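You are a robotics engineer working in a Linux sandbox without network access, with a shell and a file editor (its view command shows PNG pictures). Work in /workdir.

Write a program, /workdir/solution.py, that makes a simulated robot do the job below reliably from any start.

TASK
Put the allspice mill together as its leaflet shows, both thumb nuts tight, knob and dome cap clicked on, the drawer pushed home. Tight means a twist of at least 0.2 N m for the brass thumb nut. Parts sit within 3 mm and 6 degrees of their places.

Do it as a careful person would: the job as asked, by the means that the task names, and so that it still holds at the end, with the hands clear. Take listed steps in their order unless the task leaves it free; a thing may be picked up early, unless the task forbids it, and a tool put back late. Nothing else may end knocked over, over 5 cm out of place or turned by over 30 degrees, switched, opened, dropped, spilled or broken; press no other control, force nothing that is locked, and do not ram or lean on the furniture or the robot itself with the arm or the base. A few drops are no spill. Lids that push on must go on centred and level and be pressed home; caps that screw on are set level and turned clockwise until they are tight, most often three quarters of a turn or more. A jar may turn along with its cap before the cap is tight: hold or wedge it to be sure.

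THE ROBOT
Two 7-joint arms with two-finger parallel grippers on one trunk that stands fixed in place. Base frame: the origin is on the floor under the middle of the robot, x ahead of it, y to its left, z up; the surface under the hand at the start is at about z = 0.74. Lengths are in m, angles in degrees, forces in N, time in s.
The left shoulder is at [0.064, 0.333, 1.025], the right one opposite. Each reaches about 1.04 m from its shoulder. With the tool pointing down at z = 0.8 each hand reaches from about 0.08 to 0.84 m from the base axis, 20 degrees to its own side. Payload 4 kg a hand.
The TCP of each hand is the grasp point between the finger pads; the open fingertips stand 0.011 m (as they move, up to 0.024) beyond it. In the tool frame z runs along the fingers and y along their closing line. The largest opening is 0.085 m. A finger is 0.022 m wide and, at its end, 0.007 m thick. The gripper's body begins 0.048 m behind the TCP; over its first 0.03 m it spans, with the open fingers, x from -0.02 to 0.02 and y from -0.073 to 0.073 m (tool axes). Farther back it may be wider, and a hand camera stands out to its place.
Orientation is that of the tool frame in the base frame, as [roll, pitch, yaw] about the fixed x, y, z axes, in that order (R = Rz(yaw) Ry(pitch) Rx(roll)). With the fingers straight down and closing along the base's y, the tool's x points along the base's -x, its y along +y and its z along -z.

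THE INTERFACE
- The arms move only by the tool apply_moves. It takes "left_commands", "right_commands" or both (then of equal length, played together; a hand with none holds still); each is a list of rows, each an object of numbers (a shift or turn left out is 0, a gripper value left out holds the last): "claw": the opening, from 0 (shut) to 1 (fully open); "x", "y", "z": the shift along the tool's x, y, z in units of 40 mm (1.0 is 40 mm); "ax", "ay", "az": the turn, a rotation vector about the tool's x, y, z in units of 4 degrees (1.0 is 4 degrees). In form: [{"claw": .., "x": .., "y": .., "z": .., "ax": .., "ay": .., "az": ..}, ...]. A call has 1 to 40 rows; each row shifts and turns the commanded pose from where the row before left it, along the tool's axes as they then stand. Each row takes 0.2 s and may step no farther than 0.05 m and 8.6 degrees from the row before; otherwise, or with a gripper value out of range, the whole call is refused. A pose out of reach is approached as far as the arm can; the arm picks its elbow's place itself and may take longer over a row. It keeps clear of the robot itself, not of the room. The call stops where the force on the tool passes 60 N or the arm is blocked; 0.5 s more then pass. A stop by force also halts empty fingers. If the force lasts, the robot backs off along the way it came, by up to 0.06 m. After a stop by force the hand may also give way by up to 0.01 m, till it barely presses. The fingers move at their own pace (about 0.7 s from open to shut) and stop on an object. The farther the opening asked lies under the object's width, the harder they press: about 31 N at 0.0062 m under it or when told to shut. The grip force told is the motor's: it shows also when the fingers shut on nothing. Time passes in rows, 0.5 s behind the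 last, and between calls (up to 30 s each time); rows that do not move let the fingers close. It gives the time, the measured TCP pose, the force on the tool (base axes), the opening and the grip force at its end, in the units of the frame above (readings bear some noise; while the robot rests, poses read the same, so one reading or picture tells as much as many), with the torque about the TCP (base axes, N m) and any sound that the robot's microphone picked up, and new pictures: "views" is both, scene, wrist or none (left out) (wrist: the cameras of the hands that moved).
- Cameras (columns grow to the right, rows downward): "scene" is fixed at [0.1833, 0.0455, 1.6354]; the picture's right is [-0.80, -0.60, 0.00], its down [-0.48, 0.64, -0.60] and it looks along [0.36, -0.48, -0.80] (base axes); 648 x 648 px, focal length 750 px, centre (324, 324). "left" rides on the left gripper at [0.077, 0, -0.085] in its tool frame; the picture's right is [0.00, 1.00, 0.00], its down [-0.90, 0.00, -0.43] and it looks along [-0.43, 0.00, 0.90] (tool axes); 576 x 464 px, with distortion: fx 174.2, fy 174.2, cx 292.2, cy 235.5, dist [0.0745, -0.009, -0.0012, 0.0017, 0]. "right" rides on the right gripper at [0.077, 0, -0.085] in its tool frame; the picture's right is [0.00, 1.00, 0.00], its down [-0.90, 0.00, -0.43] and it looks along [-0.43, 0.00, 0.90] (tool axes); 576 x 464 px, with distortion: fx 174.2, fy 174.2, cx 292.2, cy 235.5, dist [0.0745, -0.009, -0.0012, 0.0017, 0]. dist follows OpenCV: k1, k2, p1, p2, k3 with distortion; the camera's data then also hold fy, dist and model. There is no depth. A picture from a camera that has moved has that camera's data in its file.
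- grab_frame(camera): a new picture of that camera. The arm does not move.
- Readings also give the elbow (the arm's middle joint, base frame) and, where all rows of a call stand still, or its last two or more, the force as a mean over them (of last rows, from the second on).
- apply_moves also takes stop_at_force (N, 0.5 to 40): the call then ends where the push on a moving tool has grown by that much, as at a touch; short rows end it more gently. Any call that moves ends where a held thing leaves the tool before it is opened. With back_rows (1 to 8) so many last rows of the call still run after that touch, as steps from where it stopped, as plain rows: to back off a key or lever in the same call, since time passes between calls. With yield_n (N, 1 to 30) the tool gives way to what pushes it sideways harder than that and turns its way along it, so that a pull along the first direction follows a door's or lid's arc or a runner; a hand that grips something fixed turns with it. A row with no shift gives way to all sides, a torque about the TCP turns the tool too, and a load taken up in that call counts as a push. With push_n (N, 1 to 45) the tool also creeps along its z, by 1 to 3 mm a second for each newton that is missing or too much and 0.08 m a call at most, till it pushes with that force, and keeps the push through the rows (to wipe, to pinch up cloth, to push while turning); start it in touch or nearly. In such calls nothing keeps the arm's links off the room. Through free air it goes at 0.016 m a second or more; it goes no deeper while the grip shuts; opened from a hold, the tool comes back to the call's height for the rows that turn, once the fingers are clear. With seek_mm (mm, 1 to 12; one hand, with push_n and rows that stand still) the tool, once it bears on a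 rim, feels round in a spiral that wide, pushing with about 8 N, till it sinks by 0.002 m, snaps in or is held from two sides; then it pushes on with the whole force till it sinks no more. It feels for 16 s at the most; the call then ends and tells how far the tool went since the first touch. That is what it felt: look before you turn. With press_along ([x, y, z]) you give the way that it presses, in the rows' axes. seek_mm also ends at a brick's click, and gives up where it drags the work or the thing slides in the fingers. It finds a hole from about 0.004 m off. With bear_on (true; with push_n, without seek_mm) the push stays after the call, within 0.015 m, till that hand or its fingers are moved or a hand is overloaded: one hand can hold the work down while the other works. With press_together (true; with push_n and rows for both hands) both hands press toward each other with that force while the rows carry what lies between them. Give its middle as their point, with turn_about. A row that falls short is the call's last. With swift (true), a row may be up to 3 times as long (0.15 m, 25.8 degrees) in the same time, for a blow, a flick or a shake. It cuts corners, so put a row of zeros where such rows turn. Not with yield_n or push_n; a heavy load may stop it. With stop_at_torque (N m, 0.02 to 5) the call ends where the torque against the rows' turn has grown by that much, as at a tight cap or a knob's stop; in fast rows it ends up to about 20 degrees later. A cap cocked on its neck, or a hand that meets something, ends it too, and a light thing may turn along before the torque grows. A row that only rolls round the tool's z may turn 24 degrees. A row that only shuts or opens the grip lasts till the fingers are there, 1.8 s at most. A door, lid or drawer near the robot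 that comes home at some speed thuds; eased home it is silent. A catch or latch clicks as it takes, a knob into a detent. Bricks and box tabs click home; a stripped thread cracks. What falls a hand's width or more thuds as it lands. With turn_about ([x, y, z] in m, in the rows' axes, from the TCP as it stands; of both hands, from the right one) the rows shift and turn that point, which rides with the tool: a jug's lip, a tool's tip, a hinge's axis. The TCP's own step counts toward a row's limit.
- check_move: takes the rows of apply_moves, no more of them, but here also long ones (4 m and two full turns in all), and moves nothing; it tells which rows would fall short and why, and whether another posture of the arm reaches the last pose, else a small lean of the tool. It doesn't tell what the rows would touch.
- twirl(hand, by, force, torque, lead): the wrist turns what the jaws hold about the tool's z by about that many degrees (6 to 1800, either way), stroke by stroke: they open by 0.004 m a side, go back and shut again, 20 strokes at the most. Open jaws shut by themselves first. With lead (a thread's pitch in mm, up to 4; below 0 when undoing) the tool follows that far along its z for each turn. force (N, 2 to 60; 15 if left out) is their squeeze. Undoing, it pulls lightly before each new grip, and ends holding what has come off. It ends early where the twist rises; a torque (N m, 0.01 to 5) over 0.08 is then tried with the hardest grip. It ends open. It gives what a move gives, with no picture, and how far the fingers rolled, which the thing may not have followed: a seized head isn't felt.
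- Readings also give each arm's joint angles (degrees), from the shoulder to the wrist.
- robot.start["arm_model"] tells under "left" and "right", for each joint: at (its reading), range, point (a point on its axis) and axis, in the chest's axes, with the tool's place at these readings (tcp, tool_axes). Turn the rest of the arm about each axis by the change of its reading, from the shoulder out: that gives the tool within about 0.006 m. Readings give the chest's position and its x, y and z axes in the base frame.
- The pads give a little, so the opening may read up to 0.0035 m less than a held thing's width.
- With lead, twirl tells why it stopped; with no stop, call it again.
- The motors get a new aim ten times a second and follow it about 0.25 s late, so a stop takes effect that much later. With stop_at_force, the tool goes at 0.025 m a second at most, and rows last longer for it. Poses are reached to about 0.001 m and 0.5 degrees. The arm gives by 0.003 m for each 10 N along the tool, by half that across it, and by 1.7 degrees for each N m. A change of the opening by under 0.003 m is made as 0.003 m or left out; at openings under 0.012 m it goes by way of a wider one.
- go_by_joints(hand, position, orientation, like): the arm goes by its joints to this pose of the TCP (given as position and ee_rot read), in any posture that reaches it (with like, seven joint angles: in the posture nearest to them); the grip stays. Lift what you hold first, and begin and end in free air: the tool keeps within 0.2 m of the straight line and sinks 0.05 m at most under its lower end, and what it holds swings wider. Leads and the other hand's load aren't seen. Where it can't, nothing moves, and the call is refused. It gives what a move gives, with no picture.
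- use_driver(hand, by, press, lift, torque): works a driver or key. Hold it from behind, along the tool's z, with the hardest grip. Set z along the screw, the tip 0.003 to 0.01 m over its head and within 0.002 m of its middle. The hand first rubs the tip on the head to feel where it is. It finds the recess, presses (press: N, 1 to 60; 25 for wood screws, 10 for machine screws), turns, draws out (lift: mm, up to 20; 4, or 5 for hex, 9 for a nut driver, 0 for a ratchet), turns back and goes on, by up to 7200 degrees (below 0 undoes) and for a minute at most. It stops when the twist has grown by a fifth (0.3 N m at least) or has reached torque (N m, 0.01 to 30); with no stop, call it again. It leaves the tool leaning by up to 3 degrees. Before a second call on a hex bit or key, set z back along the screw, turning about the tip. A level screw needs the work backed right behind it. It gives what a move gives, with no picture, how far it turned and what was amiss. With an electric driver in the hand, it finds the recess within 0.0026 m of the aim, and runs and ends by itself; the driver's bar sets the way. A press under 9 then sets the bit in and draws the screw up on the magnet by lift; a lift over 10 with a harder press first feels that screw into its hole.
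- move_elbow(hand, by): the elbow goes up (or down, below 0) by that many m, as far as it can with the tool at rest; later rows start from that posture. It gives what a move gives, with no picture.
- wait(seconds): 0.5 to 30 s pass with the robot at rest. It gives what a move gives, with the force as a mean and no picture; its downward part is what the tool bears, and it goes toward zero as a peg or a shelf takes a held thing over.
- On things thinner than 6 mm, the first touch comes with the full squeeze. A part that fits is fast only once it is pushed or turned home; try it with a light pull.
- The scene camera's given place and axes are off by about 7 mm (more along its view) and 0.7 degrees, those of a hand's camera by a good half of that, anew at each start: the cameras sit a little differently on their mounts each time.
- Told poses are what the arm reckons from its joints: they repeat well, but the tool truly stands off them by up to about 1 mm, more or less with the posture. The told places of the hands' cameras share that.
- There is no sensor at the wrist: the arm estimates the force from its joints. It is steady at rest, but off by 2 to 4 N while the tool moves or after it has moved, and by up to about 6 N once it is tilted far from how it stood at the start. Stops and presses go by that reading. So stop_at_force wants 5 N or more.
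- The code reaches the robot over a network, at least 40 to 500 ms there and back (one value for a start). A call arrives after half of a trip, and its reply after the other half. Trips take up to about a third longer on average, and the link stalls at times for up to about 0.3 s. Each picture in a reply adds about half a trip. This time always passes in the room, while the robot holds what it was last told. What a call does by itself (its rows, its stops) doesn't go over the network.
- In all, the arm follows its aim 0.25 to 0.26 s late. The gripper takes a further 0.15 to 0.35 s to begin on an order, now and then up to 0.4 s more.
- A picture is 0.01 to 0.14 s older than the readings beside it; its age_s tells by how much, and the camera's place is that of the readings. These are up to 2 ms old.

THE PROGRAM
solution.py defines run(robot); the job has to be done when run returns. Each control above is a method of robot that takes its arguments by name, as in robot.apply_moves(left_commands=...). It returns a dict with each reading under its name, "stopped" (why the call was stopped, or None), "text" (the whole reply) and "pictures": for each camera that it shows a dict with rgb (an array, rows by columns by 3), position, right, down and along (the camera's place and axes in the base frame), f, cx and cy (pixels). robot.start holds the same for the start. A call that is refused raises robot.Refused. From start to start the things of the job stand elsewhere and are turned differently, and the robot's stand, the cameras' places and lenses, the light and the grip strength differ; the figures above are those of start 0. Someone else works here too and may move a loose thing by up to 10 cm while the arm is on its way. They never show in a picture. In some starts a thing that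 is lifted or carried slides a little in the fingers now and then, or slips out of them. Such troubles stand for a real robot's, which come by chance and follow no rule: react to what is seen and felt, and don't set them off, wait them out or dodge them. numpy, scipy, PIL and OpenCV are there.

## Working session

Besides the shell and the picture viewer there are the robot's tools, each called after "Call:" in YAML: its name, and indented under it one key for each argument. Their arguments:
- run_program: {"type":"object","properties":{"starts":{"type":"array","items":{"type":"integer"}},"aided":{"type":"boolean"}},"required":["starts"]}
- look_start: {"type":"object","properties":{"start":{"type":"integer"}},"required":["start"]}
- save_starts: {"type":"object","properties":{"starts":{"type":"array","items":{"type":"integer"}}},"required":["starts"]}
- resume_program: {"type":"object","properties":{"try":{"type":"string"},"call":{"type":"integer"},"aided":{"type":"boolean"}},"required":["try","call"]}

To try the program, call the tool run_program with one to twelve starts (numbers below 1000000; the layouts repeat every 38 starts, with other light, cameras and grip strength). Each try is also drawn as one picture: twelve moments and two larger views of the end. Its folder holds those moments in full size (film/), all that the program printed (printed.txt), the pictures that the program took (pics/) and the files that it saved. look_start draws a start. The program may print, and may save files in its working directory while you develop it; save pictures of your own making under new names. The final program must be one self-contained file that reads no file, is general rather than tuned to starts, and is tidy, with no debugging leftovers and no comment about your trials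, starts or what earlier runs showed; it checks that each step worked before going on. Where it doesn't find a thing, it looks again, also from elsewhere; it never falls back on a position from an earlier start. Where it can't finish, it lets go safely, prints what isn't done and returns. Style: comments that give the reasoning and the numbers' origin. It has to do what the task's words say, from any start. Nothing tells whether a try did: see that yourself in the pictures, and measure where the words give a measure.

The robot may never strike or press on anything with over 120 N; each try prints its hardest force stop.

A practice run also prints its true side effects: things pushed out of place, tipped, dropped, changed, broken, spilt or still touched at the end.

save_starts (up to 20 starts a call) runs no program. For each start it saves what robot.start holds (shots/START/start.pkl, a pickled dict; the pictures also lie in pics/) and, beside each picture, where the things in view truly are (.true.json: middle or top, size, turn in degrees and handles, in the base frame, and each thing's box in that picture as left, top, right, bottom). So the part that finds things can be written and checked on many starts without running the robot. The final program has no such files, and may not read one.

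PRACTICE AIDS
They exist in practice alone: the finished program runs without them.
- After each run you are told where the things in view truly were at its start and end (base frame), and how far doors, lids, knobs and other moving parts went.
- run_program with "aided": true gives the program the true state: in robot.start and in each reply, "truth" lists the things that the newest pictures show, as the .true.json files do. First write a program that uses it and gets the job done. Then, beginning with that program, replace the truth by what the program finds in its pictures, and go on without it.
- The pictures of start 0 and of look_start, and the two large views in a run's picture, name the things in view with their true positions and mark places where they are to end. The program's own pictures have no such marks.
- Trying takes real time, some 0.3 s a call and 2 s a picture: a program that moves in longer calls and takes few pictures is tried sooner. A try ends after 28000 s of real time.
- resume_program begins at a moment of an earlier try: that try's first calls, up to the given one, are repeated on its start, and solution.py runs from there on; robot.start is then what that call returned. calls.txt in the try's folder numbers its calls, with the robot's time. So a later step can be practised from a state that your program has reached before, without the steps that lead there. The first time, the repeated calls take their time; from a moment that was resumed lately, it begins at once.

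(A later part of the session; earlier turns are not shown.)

```bash
cd /workdir && cat src/k_job.py
```

```text
# ---------------------------------------------------------------------------
# The job
# ---------------------------------------------------------------------------

# The leaflet's steps. place: of the part's foot in the box's frame; period: the turn after which it fits again;
# rims: how far before its place it has to pass a rim, a pin or a stud; slack: how near it must get by a gentle push;
# on: the part that shows where it has to go; way: in which it goes in; sight: how far before the first rim the hand
# stops to look, so that the camera sees past the held part.
Step = collections.namedtuple('Step', 'name place period rims slack on way sight', defaults=(1.5, None, (0, 0, -1), 25))
STEPS = (
    Step('burr', (0, 0, 68), 180, (7,)),
    Step('spindle', (0, 0, 57), 15, (31, 11)),
    Step('hopper', (0, 0, 68), 15, (107, 7), 3),
    Step('bridge', (0, 0, 114), 180, (61, 19), 2),
    Step('nut', (POST, 0, 128), 15, (5,), 3),
    Step('nut', (-POST, 0, 128), 15, (5,), 3),
    Step('bush', (0, 0, 114), 15, (61, 8), 2, 'bridge'),
    Step('ring', (0, 0, 134), 15, (41,), 2, 'bush'),
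    Step('crank', (0, 0, 149.7), 360, (25,), 2, 'ring'),
    Step('knob', (PIN, 0, 154.5), 15, (14,), 5, 'crank'),  # before the cap, which pressing the knob would lever off
    Step('cap', (0, 0, 164), 15, (11,), 5, 'crank'),
    Step('drawer', (0, -78, 12.7), 360, (45, 34), 5, None, (0, 1, 0), 3),  # as far as the fingers can take it
)
PLACES = {step.name: np.array(step.place) for step in STEPS}
THREAD = 6  # a nut drops onto its stud this far above the bridge; the pitch is 1 mm, so it takes as many turns
TIGHT = 0.4  # N m: the 0.2 asked for, the 0.1 by which the arm's sense of torque wavers, and a margin
SAG = 5  # degrees by which the crank hangs on its square until the cap holds it level
SQUARE = Grip(5.8, 94)  # on the spindle's square, just above the ring
DRAWER_HOME = flat(0, -31, 12)
DRAWER_KNOB = flat(0, -43.3, 22)  # the middle of its ball, of 9 mm radius, in the drawer's frame


def box_room(poses, points):
    """How near the box's square base comes to the points in any of these poses."""
    return min(np.abs(apply(inv(T), points)[:, :2]).max(axis=1).min(initial=np.inf) for T in poses) - 70


def dragged(B, handle, shift):
    """The box's poses as it is dragged by a point on its x axis. It trails, its friction acting 66 mm from its middle."""
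    way, steps = [B], int(norm(shift) / 10) + 1
    for _ in range(steps):
        turn = np.degrees(shift / steps @ way[-1][:2, 1] * handle / (handle ** 2 + 66 ** 2))
        way.append(moved(way[-1] @ flat(handle, yaw=turn) @ flat(-handle), (*shift / steps, 0)))
    return way


class Job(Handling):
    def __init__(self, robot):
        super().__init__(Hand(robot))
        self.mill_rims = np.vstack([Part('box', flat()).points] + [Part(s.name, flat(*s.place)).points for s in STEPS[:-1]])

    def seats(self, step):
        return [self.box.T @ flat(*step.place, yaw) for yaw in range(0, 360, step.period)]

    def seat_cost(self, step, tool, points, B=None):
        """The cost of setting a part into its place with the tool at this pose."""
        B, width = self.box.T if B is None else B, GRIPS[step.name].width + GAP
        start = moved(tool, -(step.rims[0] + step.sight) * B[:3, :3] @ step.way)
        if step.name == 'drawer':
            return sum(self.hand.strain(T, 40) + crowding(T, width, points) for T in (start, tool))
        return max(self.hand.strain(start), self.hand.strain(tool)) + crowding(tool, width, points)

    # --- The box's place

    def workable(self, B, margin=0):
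        """Whether the upright hand reaches all over a box that stands at B, with room in front for the drawer."""
        tops = [(0, 0, 245), (POST, 0, 215), (-POST, 0, 215), (PIN, 0, 215)]  # the tool's highest working places
        if min(self.hand.spare(tool_pose(place, 0)) for place in apply(B, tops)) < margin:
            return False
        x, y, _ = apply(inv(B), self.clutter).T
        if np.any((np.abs(x) < 42 + margin) & (-185 - margin < y) & (y < -70)):
            return False
        step, points = STEPS[-1], np.vstack([self.clutter, apply(B, self.mill_rims)])
        tools = (B @ flat(*step.place) @ grip_pose(GRIPS['drawer'], yaw, tilt) for tilt in (0, -20, -30) for yaw in (90, 270))
        return any(self.seat_cost(step, tool, points, B) < 2 - margin / 10 for tool in tools)

    def box_way(self, handle):
        """The easiest drag that brings the box to a workable place, and the loose parts that are in its way."""
        B, room = self.box.T, 15 if handle else 5  # dragged by a post, it turns by a less sure amount
        light = [p for p in self.loose if p.T[2, 3] < self.table + 2]
        fixed, best = self.obstacles(self.box, *light), (np.inf, [], [])
        fixed = fixed[norm(fixed[:, :2] - B[:2, 3]) < 400]
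        for shift in sorted(grid((250, 10), (250, 10)), key=norm):
            if norm(shift) > best[0]:
                break
            way = dragged(B, handle, shift)
            if box_room(way, fixed) > min(room, box_room([B], fixed) - 3) and self.workable(way[-1], 10):
                crowd = [p for p in light if box_room(way, p.points) < room or box_room(way[-1:], p.points) < room + 7]
                best = min(best, (norm(shift) + 40 * len(crowd), way, crowd), key=lambda b: b[0])
        return best[1:]

    def set_aside(self, part, way=()):
        """Move a loose part to an open place, off the way that the box is to go."""
        square = np.insert(grid((80, 16), (80, 16)), 2, 0, axis=1)
        T = flat(*self.open_places(part, [apply(B, square) for B in way])[0], self.table, yaw_of(part.T))
        self.take(part, [T], self.hand.strain)
        part.home = T
        self.put_back()

    def shift_box(self):
        """Drag the box to where it can be worked on: by its collar, or by a post if the collar is out of reach."""
        hand, box = self.hand, self.box
        for _ in range(3):
            if self.workable(box.T):
                return
            handle, box.grip = 0, GRIPS['box']
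            if hand.spare(tool_pose(apply(box.T, (0, 0, 90 + HOVER)), 0)) < 0:
                handle = min(around(POST), key=lambda x: norm(apply(box.T, (x, 0, 0)) - hand.shoulder))
                box.grip = Grip(11.5, 90, at=(handle, 0))
            way, crowd = self.box_way(handle)
            if not way:
                return
            for part in crowd:
                self.set_aside(part, way)
            shift = apply(way[-1], (handle, 0, 0)) - apply(way[0], (handle, 0, 0))
            self.take(box, [moved(way[0], shift)], lambda tool: hand.strain(tool, HOVER) + crowding(tool, 60, self.clutter))
            self.held, gripped = None, hand.T
            if apart(box.T, way[0]) < 5:
                hand.go(moved(gripped, shift), 5, stop_at_force=30)  # it slides at about 11 N
                box.T = dragged(box.T, handle, (hand.T - gripped)[:2, 3])[-1]
            self.let_go(box.grip.width)
            views = self.look_round(box.T[:3, 3], 185, (10,))
            box.T, merit = fit_upright(best_outlines(views, box.shape, box.T), box.T, 25, 20)
            if merit < LOOKS['box'].least:
                raise Astray("the box isn't where it was dragged to")

    # --- Looking at the mill

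    def fitted(self, name):
        """The part of this name that was set in last."""
        return next(p for p in reversed(self.placed) if p.name == name)

    def outlines(self, part, views):
        """A part's outlines on the mill, less what the other parts hide."""
        others = [(p.shape, p.T) for p in (self.box, *self.placed) if p is not part]
        return [Outline(view, part.shape, part.T, others + ([(self.held.shape, view.tool @ self.hold)] if self.held else []))
                for view in views]

    def measure_box(self, view):
        """Measure the box anew from the posture in which the arm is about to work, so that the arm's errors cancel."""
        B, merit = fit_upright(self.outlines(self.box, [view]), self.box.T, 5, 2)
        if merit > 0.45:
            self.shift_mill(B)
        return merit

    def measure_part(self, part, views):
        """Measure a part on the mill, as all have some play. One picture can't tell a height from a shift; several can."""
        depth = 4 * (len(views) > 1)
        if part.name == 'crank':
            T, merit = fit(self.outlines(part, views), part.T, (1, 1, 0.3, 0.3, 0.3 + depth, 4), (2, 2, 0, 0, depth, 8))
        else:
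            T, merit = fit(self.outlines(part, views), part.T, (3, 3, depth, 0, 0, 0), (2, 2, 2 * depth, 0, 0, 0))
        if merit > 0.3:
            part.T = T
        return merit

    def check(self, part):
        """See that a part is on the mill where it belongs; if in doubt, from three more sides."""
        view = self.hand.view()
        self.measure_box(view)
        if part.name == 'nut':  # a nut may shift the bridge, which the bush has to meet
            self.measure_part(self.fitted('bridge'), [view])
        place = part.T
        if self.measure_part(part, [view]) < 0.3 or apart(place, part.T) > 3:
            part.T = place
            if self.measure_part(part, self.look_round(place[:3, 3], part.shape.height + 75, (20,))) < 0.2:
                self.miss(part)

    def miss(self, part):
        self.placed.remove(part)
        self.loose.append(part)
        part.lost = True
        raise Trouble(f"the {part.name} didn't stay in its place")

    def seat_offset(self, step):
        """How far the pin or hole that a part has to meet stands off its place."""
        if step.on is None:
            return np.zeros(3)
        part = self.fitted(step.on)
        point = (PIN, 0, 14) if step.name == 'knob' else (0, 0, 7)
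        return (apply(part.T, point) - apply(self.box.T, PLACES[step.on] + point)) * (1, 1, step.name == 'knob')

    # --- Setting a part in

    def aim(self, step):
        """Bring the held part before its place, and measure both there. Gives the place."""
        hand, points = self.hand, self.obstacles(self.held)
        for _ in range(3):
            tools = [T @ inv(self.hold) for T in self.seats(step)]
            index = np.argmin([self.seat_cost(step, T, points) + abs(hand.yaw_at(T) - hand.yaw) / 900 for T in tools])
            before = moved(tools[index], -(step.rims[0] + step.sight) * self.box.T[:3, :3] @ step.way)
            sides = []
            if step.name == 'knob':  # its pin's place depends on the crank's sag
                axis, side = flat(*(before @ self.hold)[:3, 3]), np.sign(hand.middle_yaw(before) - hand.yaw_at(before))
                sides = [self.look_from(axis @ flat(yaw=side * turn) @ inv(axis) @ before) for turn in (110, 55)]
            self.travel(before)
            view = hand.view()
            self.measure_hold(view)
            if self.measure_box(view) < 0.25 and step.name != 'drawer':
                raise Astray("the box isn't where it was")
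            if step.on == 'crank':
                self.measure_part(self.fitted('crank'), [*sides, view])
                self.measure_part(self.fitted('crank'), [view])
            seat = moved(self.seats(step)[index], self.seat_offset(step))
            change = inv(tools[index]) @ seat @ inv(self.hold)
            if norm(change[:3, 3]) < 15 and norm(turn_of(change)) < 5:
                break
        return seat

    def set_in(self, step):
        hand = self.hand
        for seek in (3, 4, 5):
            seat, way = self.aim(step), self.box.T[:3, :3] @ step.way
            if step.name == 'knob':  # the crank yields by 1 mm a newton, so a miss shows as a push rather than a stop
                idle = hand.force[2]
                inside = self.sink(seat, step.rims, step.slack, 0) and hand.force[2] - idle < 8
            else:
                inside = self.sink(seat, step.rims, step.slack, seek, way) or self.turn_in(step, seat)
            if inside:
                return seat
            hand.go(moved(hand.T, -((hand.T @ self.hold - seat)[:3, 3] @ way + step.rims[0] + 3) * way), 10)
        raise Trouble(f"the {step.name} doesn't go into its place")

    def turn_in(self, step, seat):
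        """Turn a keyed part to and fro under a light push, so that it drops into its slots or onto its square."""
        hand, sweep = self.hand, dict(burr=12, crank=24).get(step.name)
        if not sweep or (hand.T @ self.hold - seat)[2, 3] > 16:
            return False
        for turn in (*[sweep / 4] * 4, *[-sweep / 4] * 8):
            axis = flat(*(hand.T @ self.hold)[:3, 3])
            poses = [axis @ flat(yaw=turn * k / 4) @ inv(axis) @ hand.T for k in (1, 2, 3, 4)]
            hand.follow(poses, push_n=5, press_along=(-hand.T[2, :3]).tolist())
            self.check_hold()
            if (hand.T @ self.hold - seat)[2, 3] < 4:
                break
        height = (hand.T @ self.hold - seat)[2, 3]
        hand.follow(between(hand.T, moved(seat @ inv(self.hold), (height + (height > 4)) * UP), turn_step=3))
        return height < 4 and self.sink(seat, (0,), step.slack)

    def snap(self, part, forces):
        """Push the knob or the cap down its pin until it clicks."""
        hand = self.hand
        for force in forces:
            if not part.clicked:
                hand.heard = ''
                hand.go(moved(hand.T, -10 * UP), 1.5, stop_at_force=force)
                part.clicked = 'snap' in hand.heard

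    def make_room(self, part):
        """If a part has twice not been gripped, take away a loose neighbour that leaves no room for a finger."""
        gaps = [(part.shape.distance(apply(inv(part.T), other.points)).min(), i) for i, other in enumerate(self.loose)
                if other is not part and not other.lost and other.name != 'spindle']
        if len(part.misses) > 1 and not part.lost and gaps and min(gaps)[0] < 25:
            part.misses = []
            self.set_aside(self.loose[min(gaps)[1]])

    def place(self, step):
        hand = self.hand
        if self.lacks(step.name) and not any(p.name == step.name and p.lost for p in self.loose):
            self.loose.append(Part(step.name, flat()))
            self.loose[-1].lost = True
        part = min((p for p in self.loose if p.name == step.name), key=lambda p: (not p.lost, apart(p.T, self.seats(step)[0])))
        self.make_room(part)
        points = self.obstacles(part)
        self.take(part, self.seats(step), lambda tool: self.seat_cost(step, tool, points))
        hand.heard = ''
        part.T = self.set_in(step)
        self.loose.remove(part)
        self.placed.append(part)
        self.held, part.clicked = None, 'snap' in hand.heard
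        if step.name == 'bridge':  # the crank's weight will lean the spindle to +x, so use up the play the other way
            hand.go(moved(part.T @ inv(self.hold), -1.2 * self.box.T[:3, 0]))
        if step.name in ('knob', 'cap'):
            self.snap(part, (15, 22))
            # Pressing has shoved the crank and the spindle aside: draw them back.
            off = (part.T - hand.T @ self.hold)[:3, 3]
            hand.go(moved(hand.T, (*off[:2], 3 if step.name == 'knob' else 1)), 1.5, stop_at_force=15)
        self.let_go(part.width, 50 if step.name == 'drawer' else max(step.rims[0], 40))
        if step.name == 'crank':
            part.T = part.T @ pose(turn=(0, SAG, 0))
        if step.name != 'drawer' and not part.clicked:
            self.check(part)

    # --- Making the parts fast

    def upright_tool(self, T, grip, turns, width):
        """Go to just above a grip on a thing that stands at T on the mill, at the best of these turns, and take a picture."""
        hand, points = self.hand, self.clutter
        tool = min((T @ grip_pose(grip, turn, 0) for turn in turns),
                   key=lambda P: hand.strain(P, 40) + crowding(P, width, points) + abs(hand.yaw_at(P) - hand.yaw) / 300)
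        on_box = inv(self.box.T) @ tool
        self.travel(moved(tool, 40 * UP), width)
        view = hand.view()
        if self.measure_box(view) < 0.25:
            raise Astray("the box isn't where it was")
        return self.box.T @ on_box, view

    def reach_down(self, tool):
        if not self.lower(tool) and (self.hand.T - tool)[2, 3] > 2:
            self.rise(40)
            raise Trouble('the fingers met something on the mill')

    def screw_down(self, step):
        """Turn a nut in strokes of 270 degrees, until the twist has ended three strokes in a row.

        A weak grip slips round the nut before the twist ends a stroke, at about 0.012 N m for each newton of it;
        so the strokes also end one and a half turns after the thread's six."""
        hand, nut = self.hand, self.placed[-1]
        seat, opening = flat(*step.place) @ flat(z=-THREAD), nut.width + 8
        tool, _ = self.upright_tool(self.box.T @ seat, nut.grip, range(0, 360, 15), opening)
        self.reach_down(tool)
        middle, stops = hand.middle_yaw(tool), 0
        while stops < 3 and nut.turned < 360 * (THREAD + 1.5):
            if hand.yaw < middle - 60:
                hand.roll(middle + 135)
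            hand.go(tool_pose(tool[:3, 3], hand.yaw))
            hand.grip(nut.width - 10)
            start, gripped = hand.yaw, abs(hand.width - nut.width) < 3
            if gripped:
                hand.roll(middle - 135, stop_at_torque=TIGHT)
                nut.turned += start - hand.yaw
                stops = stops + 1 if hand.stopped else 0
            hand.grip(opening)
            if not gripped:
                break
        self.rise(40, look=True)
        views = [hand.view()]
        views.append(self.look_from(tool_pose(hand.T[:3, 3], hand.yaw + 100 * np.sign(middle - hand.yaw))))
        self.measure_box(views[-1])
        nut.T = self.box.T @ seat
        merit, gap = self.measure_part(nut, views), (inv(self.box.T @ seat) @ nut.T)[2, 3]
        self.measure_part(self.fitted('bridge'), views[-1:])
        if merit < 0.2 or gap > 2:
            nut.turned = 360 * (THREAD - gap - 1)
            raise Trouble("a thumb nut isn't down on the bridge")

    def square_spindle(self, step):
        """Turn the spindle's square to the box's axes, for the crank.

        It is too small and too shiny to be seen, but the pads can feel it: flat between them it is 5.8 mm wide,
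        across its corners 8.2 mm. They also draw it flat from a little askew."""
        hand, opening = self.hand, 18
        T = moved(self.box.T @ flat(*PLACES['spindle']), self.seat_offset(step))
        tool, _ = self.upright_tool(T, SQUARE, range(0, 360, 90), opening)
        self.reach_down(tool)
        square = hand.yaw_at(tool)
        side = np.sign(hand.middle_yaw(tool) - square)
        for turn in (0, 30, 60, 15, 45, 75):
            hand.roll(square + side * turn)
            hand.grip(0)
            if flat_on := hand.width < SQUARE.width + 0.9:
                hand.roll(square)
            hand.grip(opening)
            if flat_on:
                break
        self.rise(40)
        if not flat_on:
            raise Trouble("the spindle's square couldn't be felt")

    def press_on(self):
        """If the knob or the cap slid in the grip before it clicked, press on its top with the shut fingertips."""
        part = self.placed[-1]
        if not part.clicked:
            tool, _ = self.upright_tool(part.T, Grip(0, part.shape.height + 8), range(0, 360, 15), 0)
            self.lower(moved(tool, -8 * UP))
            self.snap(part, (15, 22, 30))
            self.rise(50)
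        if not part.clicked:
            raise Trouble(f"the {part.name} doesn't click on")

    def point_crank(self):
        """See that the crank points along the box's x; the fingers swing it there by shutting on its knob."""
        hand, crank, knob, beyond = self.hand, self.fitted('crank'), self.fitted('knob'), 0.0
        crank.T = flat(*crank.T[:3, 3], yaw_of(crank.T))
        for tried in range(4):
            knob.T = crank.T @ flat(PIN, 0, 4.8)
            tool, view = self.upright_tool(self.box.T @ flat(*PLACES['knob']), knob.grip, (0, 180), knob.width + 30)
            self.measure_part(crank, [view])
            off = apply(inv(self.box.T) @ crank.T, (PIN, 0, 0))[1]
            if abs(off) < 1.5 + tried / 3:
                return
            beyond -= off * (tried > 0)  # it springs back by its play
            self.reach_down(moved(tool, np.clip(beyond, -8, 8) * self.box.T[:3, 1]))
            hand.grip(knob.width - 2)
            self.let_go(knob.width + 10, 40)
        raise Trouble("the crank doesn't stay pointing to the right")

    def push_home(self):
        """Push the drawer's knob with the side of the shut fingers, until the drawer goes no farther."""
        hand, drawer, inward = self.hand, self.placed[-1], self.box.T[:3, 1]
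        points, knob = self.obstacles(drawer), self.box.T @ DRAWER_HOME @ DRAWER_KNOB
        # The fingers are 22 mm wide, and meet the ball 9 mm above their tips.
        tools = [knob @ tool_pose((0, 0, 0), yaw, tilt) @ pose((-side * 20, 0, 9 - fingertip(0)))
                 for tilt in GRIPS['drawer'].tilts for yaw, side in ((90, -1), (270, 1))]
        tool = min(tools, key=lambda T: abs(tool_angles(T)[1]) / 20 + abs(hand.yaw_at(T) - hand.yaw) / 180
                   + sum(hand.strain(P, 45) + crowding(P, 0, points) for P in (T, moved(T, -58 * inward))))
        behind, on_box = moved(tool, -58 * inward), inv(self.box.T) @ tool
        self.travel(moved(behind, 45 * UP), 0, look=False)
        if self.lower(behind):
            self.lower(moved(tool, -3 * inward), 8, inward)  # the box itself slides at 11 N
            hand.go(moved(tool, 8 * inward), 1.5, stop_at_force=8)
        pushed = hand.T
        hand.go(moved(hand.T, -25 * inward))
        self.rise(70, look=True)
        self.measure_box(hand.view())
        short = (self.box.T @ on_box - pushed)[:3, 3] @ inward
        drawer.T = moved(self.box.T @ DRAWER_HOME, -short * inward)
        if short < -5:  # the fingers met nothing
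            self.miss(drawer)
        if short > 2.5:
            raise Trouble("the drawer isn't home")

    # --- The order of things

    def attempt(self, action, *arguments):
        """Try something several times, each time with an empty hand, and after a new survey if things have gone astray."""
        astray = False
        for tried in range(10):
            try:
                if self.held:
                    self.put_back()
                if (astray or tried == 6) and action != self.survey:
                    self.survey()
                return action(*arguments)
            except Trouble as trouble:
                astray = isinstance(trouble, Astray)
                if tried == 9:
                    raise

    def prepare(self):
        """Take the left hand out of the way, find the parts, and make room to work."""
        left = read_pose(self.hand.robot.start, 'left')
        self.hand.robot.apply_moves(left_commands=rows_through(left, between(left, tool_pose((350, 300, 1120), 0))))
        self.attempt(self.survey)
        if any(map(self.lacks, LOOKS)):
            self.attempt(self.survey)
        self.attempt(self.shift_box)

    def do_step(self, number):
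        step = STEPS[number]
        if len(self.placed) == number:
            if step.name == 'crank':
                self.square_spindle(step)
            self.place(step)
        if step.name == 'nut':
            self.screw_down(step)
        if step.name in ('knob', 'cap'):
            self.press_on()
        if step.name == 'cap':
            self.point_crank()
        if step.name == 'drawer':
            self.push_home()

    def assemble(self):
        for number in range(len(self.placed), len(STEPS)):
            self.attempt(self.do_step, number)

    def withdraw(self):
        """Set down what is still held, and take the hand up and away from the mill."""
        hand = self.hand
        if self.held:
            try:
                self.put_back()
            except Trouble:
                pass
        if self.held:  # as low as it goes, right where it is
            hand.go(moved(hand.T, (self.table - hand.T[2, 3]) * UP), 4, stop_at_force=6)
            self.let_go(self.held.width)
        place = (450, hand.shoulder[1], self.table + ALOFT)
        self.travel(tool_pose(place, np.clip(hand.yaw, 90, 270)), OPEN, look=False)
```

```bash
cd /workdir && cat src/i_bench.py src/j_handling.py
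```

```text
# ---------------------------------------------------------------------------
# What stands where, and moving about above it
# ---------------------------------------------------------------------------

LOOKOUT = 250  # above the table: the camera sees half of the bench, and the fingers clear the mill and the signs
ALOFT = 330  # above the table: even a hand that sinks by 50 mm clears the leaflet, which is 265 mm tall


class Bench:
    def __init__(self, hand):
        self.hand = hand
        self.table, self.stand, self.clutter = TABLE, None, np.zeros((0, 3))
        self.box, self.placed, self.loose = None, [], []
        self.held, self.hold = None, None  # the part in the hand, and its pose in the tool's frame
        self.sweeps = self.surveys = 0
        self.first_views = self.laid_out = None  # the pictures of the first sweep, and the parts as they stood then

    @property
    def parts(self):
        return [p for p in (self.box, *self.placed, *self.loose) if p and not p.lost]

    def shapes(self, *without):
        return [(p.shape, p.T) for p in self.parts if p not in without]

    def obstacles(self, *without):
        return np.vstack([self.clutter] + [p.points for p in self.parts if p not in without])

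    def headroom(self, poses):
        """How high the hand, with what it holds, is above whatever lies within 20 mm of it, at each of the poses."""
        def squares(points):
            return tuple(np.clip(np.int32((points[:, :2] + (500, 1400)) / 5), 0, 399).T)

        points, tops = self.obstacles(self.held), np.full((400, 400), self.table + 10)  # stereo misses lower things
        np.maximum.at(tops, squares(points), points[:, 2])
        tops = ndimage.maximum_filter(tops, 9)
        own = np.vstack([hand_points(0), hand_points(OPEN)] if self.held is None else
                        [hand_points(self.held.width), apply(self.hold, self.held.rims)])
        return np.array([np.min(points[:, 2] - tops[squares(points)]) for points in (apply(T, own) for T in poses)])

    def route(self, goal, pace, margin):
        """The corners of a way to the goal: up, across with this margin above all that stands there, and down."""
        hand = self.hand
        if apart(hand.T, goal) < 12 and abs(hand.yaw_at(goal) - hand.yaw) < 10:
            return [goal]
        way = hand.way_to(goal, pace)
        heights = np.array([T[2, 3] for T in way])
        if self.held:
            heights[1:-1] = heights.min()
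        for _ in range(3):  # a pose that is raised may have to come nearer, and so pass over other things
            way = [hand.within_reach(moved(T, (z - T[2, 3]) * UP)) for T, z in zip(way, heights)]
            needed = np.maximum(heights, ndimage.maximum_filter1d(heights + margin - self.headroom(way), 3))
            heights = np.minimum(np.maximum.accumulate(needed), np.maximum.accumulate(needed[::-1])[::-1])
        way = [moved(T, (z - T[2, 3]) * UP) for T, z in zip(way, heights)]
        return [way[0], *way, way[-1], goal]

    def travel(self, goal, width=None, look=True):
        """Go to the goal, if need be by way of a better posture. A part is carried low and at half pace."""
        hand = self.hand
        pace, margin = (25, 15) if self.held else (45, 30)
        for again in (False, True):
            arrived = hand.through(self.route(goal, pace, margin), pace, width=width, look=look)
            self.check_hold()
            if again or not (hand.flipped or hand.stopped == 'out of reach'):
                break
            hand.unwind(self.table + ALOFT)
        if not arrived:
            raise Trouble(f'the arm stopped on its way ({hand.stopped})')

    def check_hold(self):
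        """The pads give by up to 3.5 mm; a narrower opening means that the part is gone."""
        if self.held and (self.hand.width < self.held.width - 5 or 'left the tool' in str(self.hand.stopped)):
            part, self.held = self.held, None
            part.T, part.lost = self.hand.T @ self.hold, True
            raise Trouble(f'the {part.name} slipped out of the fingers')

    def cleared(self, T):
        """About this pose: higher or nearer, if things or the arm's reach ask for it."""
        for _ in range(3):
            T = self.hand.within_reach(moved(T, max(15 - self.headroom([T])[0], 0) * UP))
        return T

    def look_from(self, T):
        self.travel(self.cleared(T), None if self.held else OPEN)
        return self.hand.view()

    def look_round(self, place, height, backs=(10, 50, -25, -60)):
        """Three pictures of a place, with the camera to three sides of it.

        The hand stands back by the first of `backs`, unless another lets it come lower or see past the mill."""
        middle, around_it = self.hand.middle_yaw(pose(place)), place + Block(*[around(10)] * 3).corners()

        def stand(turn):
            poses = [self.cleared(tool_pose(place + height * UP, middle + turn) @ flat(back)) for back in backs]
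            costs = [T[2, 3] + 200 * hidden(around_it, (T @ TOLD_MOUNT)[:3, 3], self.shapes()).mean() for T in poses]
            return poses[np.argmin(costs + np.abs(np.subtract(backs, backs[0])) / 2)]

        return [self.look_from(stand(turn)) for turn in ((-100, 0, 100) if self.hand.yaw < middle else (100, 0, -100))]

    def sweep(self, yaw=90):
        """Pictures of the whole bench, about 90 mm apart: along a near line, and back along an arc at full reach.

        A last line leads past the next kit's sign, whose top can't be seen from the first, nor edge-on from the arc."""
        height, stops, self.sweeps = TABLE + LOOKOUT, [], self.sweeps + 1
        if self.sweeps > 16:
            raise RuntimeError('looking for the parts again and again has led nowhere')
        for y in np.linspace(-90, -720, 8):
            stops.append(tool_pose((420, y, height), yaw))
        for bearing in np.linspace(-30, 26, 8):
            stops.append(tool_pose(apply(flat(*self.hand.shoulder[:2], height, bearing), (655, 0, 0)), yaw + bearing))
        for y in np.linspace(-130, 140, 4):
            stops.append(tool_pose((570, y, height), yaw))
        return [self.look_from(T) for T in stops]

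    def survey(self):
        """Find the box, the loose parts and whatever else stands about.

        Every other time the camera is on the hand's other side, so that it sees what was hidden before."""
        views = self.sweep(270 if self.surveys % 2 else 90)
        self.surveys += 1
        self.first_views = self.first_views or list(views)
        if not self.box:
            self.use_mount(mount_of(finger_sight(views)[1]), views)
        self.clutter = relief(views, self.table)
        if self.placed:
            self.find_mill(views)
        else:
            self.find_box(views)
        plan, self.loose = Plan(views), [part for part in self.loose if not part.lost]
        found = [(merit, name, T) for name in LOOKS if self.lacks(name) for merit, T in sightings(plan, name, self.table)]
        known = len(self.loose)
        for _, name, T in sorted(found, key=lambda f: -f[0]):  # where two parts claim a thing, the surer one gets it
            if self.lacks(name) and self.is_free(T):
                self.loose.append(Part(name, lug_turn(views, T) if name == 'burr' else T))
        self.clutter = relief(views, self.table, [p.points for p in self.parts])
        self.find_stand()
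        if self.laid_out is None:
            self.laid_out = [copy.copy(p) for p in self.parts]
        else:  # from afar, a part that has fallen on its head looks upright
            for part in self.loose[known:]:
                part.lost = not self.examine(part, part.T)

    def find_stand(self):
        """Stereo misses much of the stand, so the two parts on it have to tell where it is."""
        bridge, spindle = (next((p for p in self.loose if p.name == name), None) for name in ('bridge', 'spindle'))
        if self.stand is None and bridge and spindle:
            self.stand = max(bridge.T, bridge.T @ flat(yaw=180), key=lambda T: (inv(T) @ spindle.T)[1, 3])
        if self.stand is not None:
            board = np.insert(grid((78, 6), (50, 5)) + STAND.middle[:2], 2, STAND.spans[2][1], axis=1)
            self.clutter = np.vstack([self.clutter, apply(self.stand, board)])

    def lacks(self, name):
        return sum(p.name == name for p in self.parts) < 1 + (name == 'nut')

    def find_box(self, views):
        """Find the bare box, and measure the camera's mount on it. Adds three near pictures to the views."""
        boxes = sightings(Plan(views), 'box', self.table)
        if not boxes:
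            raise Trouble("the mill's box wasn't found")
        B = boxes[0][1]
        close = self.look_round(B[:3, 3], 185, (10,))
        B = fit_upright(best_outlines(close, SHAPES['box'], B), B, 5, 2)[0]
        B = max(B, B @ flat(yaw=180), key=lambda T: opening_mark(views + close, T))
        mount, B = calibrate(views + close, close + [o.view for o in best_outlines(views, SHAPES['box'], B)], B)
        views += close
        self.use_mount(mount, views)
        self.table, self.box = B[2, 3], Part('box', B)

    def find_mill(self, views):
        """Find the box with the parts on it: where it was, unless it matches clearly better elsewhere."""
        def fitted(B, bonus=0.0):
            on_it = [(p.shape, B @ inv(self.box.T) @ p.T) for p in self.placed]
            B, merit = fit_upright(best_outlines(views, SHAPES['box'], B, on_it), B, 5, 4)
            return merit + bonus, B

        others = [max(T, T @ flat(yaw=180), key=lambda B: opening_mark(views, B))
                  for _, T in Plan(views).candidates(SHAPES['box'], self.table, LOOKS['box'].levels, 180, 3)]
        self.shift_mill(max(fitted(self.box.T, 0.1), *map(fitted, others), key=lambda m: m[0])[1])

    def shift_mill(self, B):
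        change = B @ inv(self.box.T)
        for part in (self.box, *self.placed):
            part.T = change @ part.T

    def use_mount(self, mount, views):
        self.hand.mount = mount
        for view in (*views, *self.first_views):
            view.mount = mount

    def is_free(self, T, *without):
        """Whether no known part takes up this place."""
        return all(p.shape.distance(apply(inv(p.T), T[:3, 3] + 3 * UP)) > 3 and apart(p.T, T) > 12
                   for p in self.parts if p not in without)

    def spot(self, part, view):
        """Measure a part's place in a near picture; tells whether it is still there."""
        merit, T = recognise([view], part.name, part.T, 9)
        if merit < LOOKS[part.name].least:
            return False
        T = recognise([view], part.name, T, 1)[1]
        part.T = part.home = lug_turn([view], T) if part.name == 'burr' else T
        return True

    def floors(self, place, reach):
        """The heights on which something may lie that is within reach of a place: the table, the stand, the mill."""
        tops = [(self.stand, STAND), (self.box.T, SHAPES['box'].solids[2])]
        tops += [(p.T, Block(around(66), around(26), (0, p.shape.height))) for p in self.placed if p.name == 'bridge']
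        return [self.table] + [T[2, 3] + top.spans[2][1] for T, top in tops if T is not None
                               and Block(*top.spans[:2], around(1e4)).distance(apply(inv(T), (*place, 0))) < reach]

    def examine(self, part, T):
        """Look from three sides at a part that lies at about T, and find how it lies. Tells whether it is there."""
        place, known, long = apply(T, part.shape.middle), self.shapes(part), part.name in LONG
        views = self.look_round(place, norm(part.rims - part.shape.middle).max() + 40)
        floors, foot = self.floors(place[:2], 10 + 50 * long), apply(T, part.rims)[:, 2].min()
        if foot > self.table + 50 and np.abs(np.subtract(floors, foot)).min() > 3:  # in its seat
            floors.append(foot)
        views, reach = [without_known(view, known) for view in views], 16 + 8 * long
        merit, T = locate(views, part.name, place[:2], floors, reach, known)
        found = apply(T, part.shape.middle)[:2]
        if np.abs(found - place[:2]).max() > reach - 4:  # at the edge of the search, a wrong pose may match best
            merit, T = locate(views, part.name, found, floors, reach, known)
        mill = [p for p in (self.box, *self.placed) if p.name != part.name]
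        if merit < max(0.65 * LOOKS[part.name].least, 0.27) or not self.is_free(T @ pose(part.shape.middle), part, *mill):
            return False
        if lean_of(T) < 5:
            T = flat(*T[:3, 3], yaw_of(T))
            T = lug_turn(views, T) if part.name == 'burr' else T
        part.T = part.home = T
        return True

    def leads(self, part):
        """Poses in which a lost part may lie, the likeliest first: among the things that weren't there at the first sweep."""
        known = self.shapes()
        taken = [old.points for old in self.laid_out if all(apart(old.T, p.T) > 1.5 for p in self.parts)]
        views = [without_known(without_old(view, first, self.table, taken), known)
                 for view, first in zip(self.sweep(), self.first_views)]
        size = max(part.shape.radius, part.shape.height / 2) * (0.6 if part.name in LONG else 1)
        places, middle = new_things(views, BENCH, self.table + 12, size, 5), self.box.T[:2, 3]
        for floor in self.floors(middle, 0)[1:]:
            places += new_things(views, np.add.outer(middle, around(90)), floor + 12, size, 2)
        found = [locate(views, part.name, place, self.floors(place, size + 20), size / 2 + 8, known) for place in places]
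        return [T for merit, T in sorted(found, key=lambda f: -f[0])[:3] if merit > 0.1]

    def search(self, part, goal):
        """Find a part that has fallen or been moved. If it fell above its goal, it may have dropped into it."""
        if part is self.box:
            raise Astray("the box isn't where it was")
        if not (apart(part.T, goal) < 40 and self.examine(part, goal) or any(self.examine(part, T) for T in self.leads(part))):
            raise Astray(f"the {part.name} isn't to be found")
        part.lost = False

    def open_places(self, part, keep_off=()):
        """Places among the laid-out parts, well within reach, where a part can be set down: the openest and nearest first."""
        points = np.vstack([self.obstacles(part), *keep_off])[:, :2]
        area = cv2.convexHull(np.float32([p.T[:2, 3] for p in self.laid_out]))
        places = [p for p in part.T[:2, 3] + grid((600, 25), (600, 25))
                  if cv2.pointPolygonTest(area, p.tolist(), True) > -40
                  and self.hand.spare(tool_pose((*p, self.table + 100), 0)) > 40]
        return sorted(places, key=lambda p: norm(p - part.T[:2, 3]) / 20 - min(norm(points - p).min(), part.shape.radius + 60))


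# ---------------------------------------------------------------------------
# Handling parts
# ---------------------------------------------------------------------------

class Handling(Bench):
    def choose_grip(self, part, goals, cost_at_goal):
        """The tool's pose on the part that suits best, both where the part lies and at one of the goals."""
        best, known = (np.inf, None), {}
        points = np.vstack([self.obstacles(part), part.points[part.rims[:, 2] > part.grip.tip + 40]])
        for extra, grip in enumerate((part.grip, *OTHER_GRIPS.get(part.name, ()))):
            yaws = range(0, 360, 15) if grip.closing is None else (grip.closing, grip.closing + 180)
            for tilt, yaw in itertools.product(grip.tilts, yaws):
                if (cost := extra + abs(tilt) / 10) > best[0]:
                    break
                G = grip_pose(grip, yaw, tilt)
                cost += self.pick_cost(part, part.T @ G, grip.width, points)
                keys = [(tilt, round(yaw_of(inv(goals[0]) @ goal) + yaw) % 360) for goal in goals]
                known.update({key: cost_at_goal(goal @ G) for key, goal in zip(keys, goals) if key not in known})
                best = min(best, (cost + min(known[key] for key in keys), G), key=lambda b: b[0])
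        return best[1]

    def pick_cost(self, part, tool, width, points):
        return self.hand.strain(tool, HOVER) + crowding(tool, width + 2 * GAP, points) + part.miss_cost(tool)

    def take(self, part, goals, cost_at_goal):
        """Look at the part from just above, until it is where it was thought to be; then grip it."""
        for _ in range(8):
            if part.lost:
                self.search(part, goals[0])
            if part.rest and part.name == 'spindle':  # it can't stand on the table, so it stays in the tilted hand
                return self.take_fallen(part, [goals[0][:3, 3]], cost_at_goal)
            if part.rest:
                self.lay_down(self.take_fallen(part, *self.open_floor(part)))
                continue
            G, thought = self.choose_grip(part, goals, cost_at_goal), part.T
            above = moved(part.T @ G, HOVER * UP)
            self.travel(above, part.grip.width + 2 * GAP)
            spotted = self.spot(part, self.hand.view())
            # At the mill or on it, one picture may not tell the part from what is around it.
            part.lost = not spotted and (part is self.box or not self.examine(part, part.T))
            change = inv(thought) @ part.T
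            if not part.lost and norm(change[:3, 3]) < 5 and norm(turn_of(change)) < 10:
                if not spotted:
                    self.travel(above, part.grip.width + 2 * GAP, look=False)
                return self.grasp(part, G, part.grip.width)
        raise Trouble(f"the {part.name} couldn't be made out")

    def grasp(self, part, G, width):
        """From above the part, go down to the pose G on it, where it is so wide, and grip it."""
        hand, goal = self.hand, part.T @ G
        if self.lower(moved(goal, 15 * UP)):
            self.lower(goal)
        if norm((hand.T - goal)[:3, 3]) < 2.5:
            hand.grip(width - 10)  # 6 mm under the width gives the full squeeze
            if -4.5 < hand.width - width < (9 if part.rest else 2):  # a fallen burr may be caught by its lugs
                # The pads centre the part and square it up; along them it stays as it stood.
                off = inv(hand.T) @ goal
                keeps_turn = part.name in ROUND and not part.rest
                self.held, part.width = part, width
                self.hold = self.first_hold = pose(off[:3, 3] * (1, 0, 1), turn_of(off) * (0, 1, keeps_turn)) @ inv(G)
                return
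        part.misses.append(goal)
        self.let_go(width)
        part.lost = part.rest > 0 and not self.examine(part, part.T)
        raise Trouble(f"the {part.name} wasn't gripped")

    def plan_turn(self, part, places, cost_at_goal, turning=True):
        """The best way to grip a fallen part and set it down at one of the places, turned a quarter toward upright.

        Gives the cost, the opening and the tool's two poses."""
        hand, points, plans = self.hand, np.vstack([self.obstacles(part), part.points]), []
        in_place = turning and part.name == 'spindle'  # high above the table, where the hand may lie flat

        def tilt_cost(tool, width, floor=self.table):
            body = hand_points(width)[hand_points(width)[:, 2] < -20]
            return (tool_angles(tool)[1] / 55) ** 4 + max(floor + 10 - apply(tool, body)[:, 2].min(), 0) / 2

        for (width, yaw, turn), tilt in itertools.product(fallen_grips(part, turning), range(STEEPEST[0], STEEPEST[1] + 1, 5)):
            wanted = tilt + turn
            then = np.clip(wanted, *((-85, 50) if in_place else STEEPEST))
            if abs(then - wanted) <= (0 if in_place else 12):  # from so small a lean a part settles by itself
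                tool = pinch_pose(part, width, yaw, tilt, then)
                cost = (abs(then - wanted) / 12 + tilt_cost(tool, width, part.points[:, 2].min())
                        + self.pick_cost(part, tool, width, points))
                plans.append((cost, width, tool, then))
        best = np.inf, None, None, None
        for cost, width, tool, then in sorted(plans, key=lambda plan: plan[0])[:8]:
            hold = inv(tool) @ part.T
            for (rank, place), twist in itertools.product(enumerate(places), range(-90, 91, 30) if turning else [0]):
                if cost + rank / 10 < best[0]:
                    goal = tool_pose((0, 0, 0), hand.middle_yaw(pose(place)) + twist, then)
                    foot = (goal @ hold)[:3, 3] if in_place else (
                        *apply(goal @ hold, part.shape.middle)[:2], apply(goal @ hold, part.rims)[:, 2].min())
                    goal = moved(goal, np.subtract(place, foot))
                    total = cost + rank / 10 + abs(twist) / 200 + tilt_cost(goal, width) / (1 + 3 * in_place) + cost_at_goal(goal)
                    best = min(best, (total, width, tool, goal), key=lambda b: b[0])
        return best

    def take_fallen(self, part, places, cost_at_goal):
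        """Grip a fallen part so that it can be turned, and give the tool's pose for that.

        Where the part lies awkwardly, it is laid in the open first."""
        cost, *plan = self.plan_turn(part, places, cost_at_goal)
        if cost > 5:
            easier, *detour = self.plan_turn(part, *self.open_floor(part), turning=False)
            if easier < cost - 2:
                self.lay_down(self.grip_fallen(part, *detour))
                if not part.rest:
                    raise Trouble(f'the {part.name} has tipped while it was moved')
                cost, *plan = self.plan_turn(part, places, cost_at_goal)
        if cost == np.inf:
            raise Trouble(f"the {part.name} can't be set upright")
        return self.grip_fallen(part, *plan)

    def open_floor(self, part):
        """A few open places on the table, well apart, and the cost of a tool pose there."""
        places, points = [], self.obstacles(part)
        for place in self.open_places(part):
            if len(places) < 6 and all(norm(place - other[:2]) > 60 for other in places):
                places.append(np.r_[place, self.table])
        return places, lambda tool: self.hand.strain(tool, HOVER) + crowding(tool, part.grip.width + 2 * GAP, points)

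    def grip_fallen(self, part, width, tool, goal):
        self.travel(moved(tool, HOVER * UP), width + 2 * GAP, look=False)
        self.grasp(part, inv(part.T) @ tool, width)
        return goal

    def lay_down(self, tool):
        """Lower the held part with the tool at about this pose until it touches, let it settle, and see how it lies."""
        part = self.held
        self.travel(moved(tool, 25 * UP), look=False)
        self.lower(moved(tool, -3 * UP))
        part.T = self.hand.T @ self.hold
        self.let_go(part.width)
        if not self.examine(part, part.T):
            part.lost = True
            raise Trouble(f'the {part.name} rolled away')

    def lower(self, goal, force=6, way=-UP):
        """Line up with the goal, then go to it gently along `way`. Tells whether nothing was met.

        The estimated force drifts, so a stop only counts if the hand gets no farther on a second try."""
        hand = self.hand
        for attempt in range(4):
            left = (goal - hand.T)[:3, 3] @ way
            start = moved(goal, -max(left - 1, 0) * way) if attempt == 0 else hand.T
            poses = between(hand.T, start, 4) + between(start, moved(start, ((goal - start)[:3, 3] @ way) * way), 4)
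            arrived = hand.follow(poses, stop_at_force=force)
            self.check_hold()
            if arrived:
                return True
            if hand.stopped == 'out of reach':
                raise Trouble("the arm doesn't reach")
            if not 1.5 < (goal - hand.T)[:3, 3] @ way < left - 1.5:
                break
        return False

    def sink(self, seat, rims, slack, seek=3, way=-UP):
        """Bring the held part to within `slack` of the seat, feeling for the hole wherever it bears on a rim."""
        hand, goal = self.hand, seat @ inv(self.hold)

        def left():
            return (goal - hand.T)[:3, 3] @ way

        hand.go(moved(goal, -min(rims[0] + 12, left()) * way))
        # Halts just before each rim show how far the arm has strayed, which the next leg takes out.
        for before_seat in (*np.add(rims, 3), -1.5):
            if before_seat < left() - 1 and not self.lower(moved(goal, -before_seat * way), way=way):
                break
        for _ in range(3):
            if (before := left()) <= slack or not seek:
                break
            hand.stay(3, push_n=9, seek_mm=seek, press_along=(way @ hand.T[:3, :3]).tolist())
            self.check_hold()
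            if left() > before - 1:
                break
        return left() <= slack

    def rise(self, by, **options):
        top = moved(self.hand.T, by * UP)
        return self.hand.through(between(self.hand.T, top, 30), **options)

    def let_go(self, width, rise=HOVER):
        self.held = None
        self.hand.grip(width + 2 * GAP)
        self.rise(rise, look=True)

    def fit_hold(self, views):
        """The held part's pose as it was gripped, its best pose if it slid, and how much better that one matches.

        Between flat pads it can only slide along them and turn about the line of the squeeze."""
        part, pads = self.held, flat(z=fingertip(self.held.width) - 5)
        fingers = [(Shape(*gripper_blocks(part.width)), flat())]

        def outlines(T):
            return [Outline(view.but(tool=flat(), field=view.field), part.shape, T, fingers, held=True) for view in views]

        kept, match = fit(outlines(self.first_hold), self.first_hold, (0.5, 0.2, 0.15, 0.2, 0.5, 0), frame=pads)
        lower = moved(self.first_hold, -4 * self.hand.T[2, :3])  # it slides down rather than up
        slid = fit(outlines(lower), lower, (1, 0.2, 5, 0.2, 5, 0), (3, 0, 7, 0, 12, 0), pads)[0]
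        slid, other = fit(outlines(slid), slid, (1, 0.2, 3, 0.2, 3, 0), frame=pads)
        return kept, slid, other - match

    def measure_hold(self, view):
        """See how the part sits in the hand. What lies behind it can mimic a slide, so a slide has to show twice."""
        hand = self.hand
        kept, slid, gain = self.fit_hold([view])
        if gain > 0.05:
            here = hand.T
            self.travel(moved(here, (-30, 0, 25)))
            kept, slid, gain = self.fit_hold([view, hand.view()])
            self.travel(here, look=False)
        self.hold = slid if gain > 0.07 else kept

    def put_back(self):
        """Set the held part down where it was taken from, or in the open if it lay on something."""
        part = self.held
        if part.rest:
            return self.lay_down(part.home @ inv(self.hold))
        if part.name != 'spindle' and (lean_of(part.home) > 4 or part.home[2, 3] > self.table + 2):
            part.home = flat(*self.open_places(part)[0], self.table, yaw_of(part.T))
        turns = range(0, 360, 30) if part.name in ROUND else [0]
        home = min((part.home @ flat(yaw=yaw) for yaw in turns), key=lambda T: self.hand.strain(T @ inv(self.hold)))
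        self.travel(moved(home @ inv(self.hold), HOVER * UP))
        self.measure_hold(self.hand.view())
        self.sink(home, (7,), 3, seek=3 * (part.name == 'spindle'))  # its pin has to find the stand's hole
        part.T = home
        self.let_go(part.width)
```

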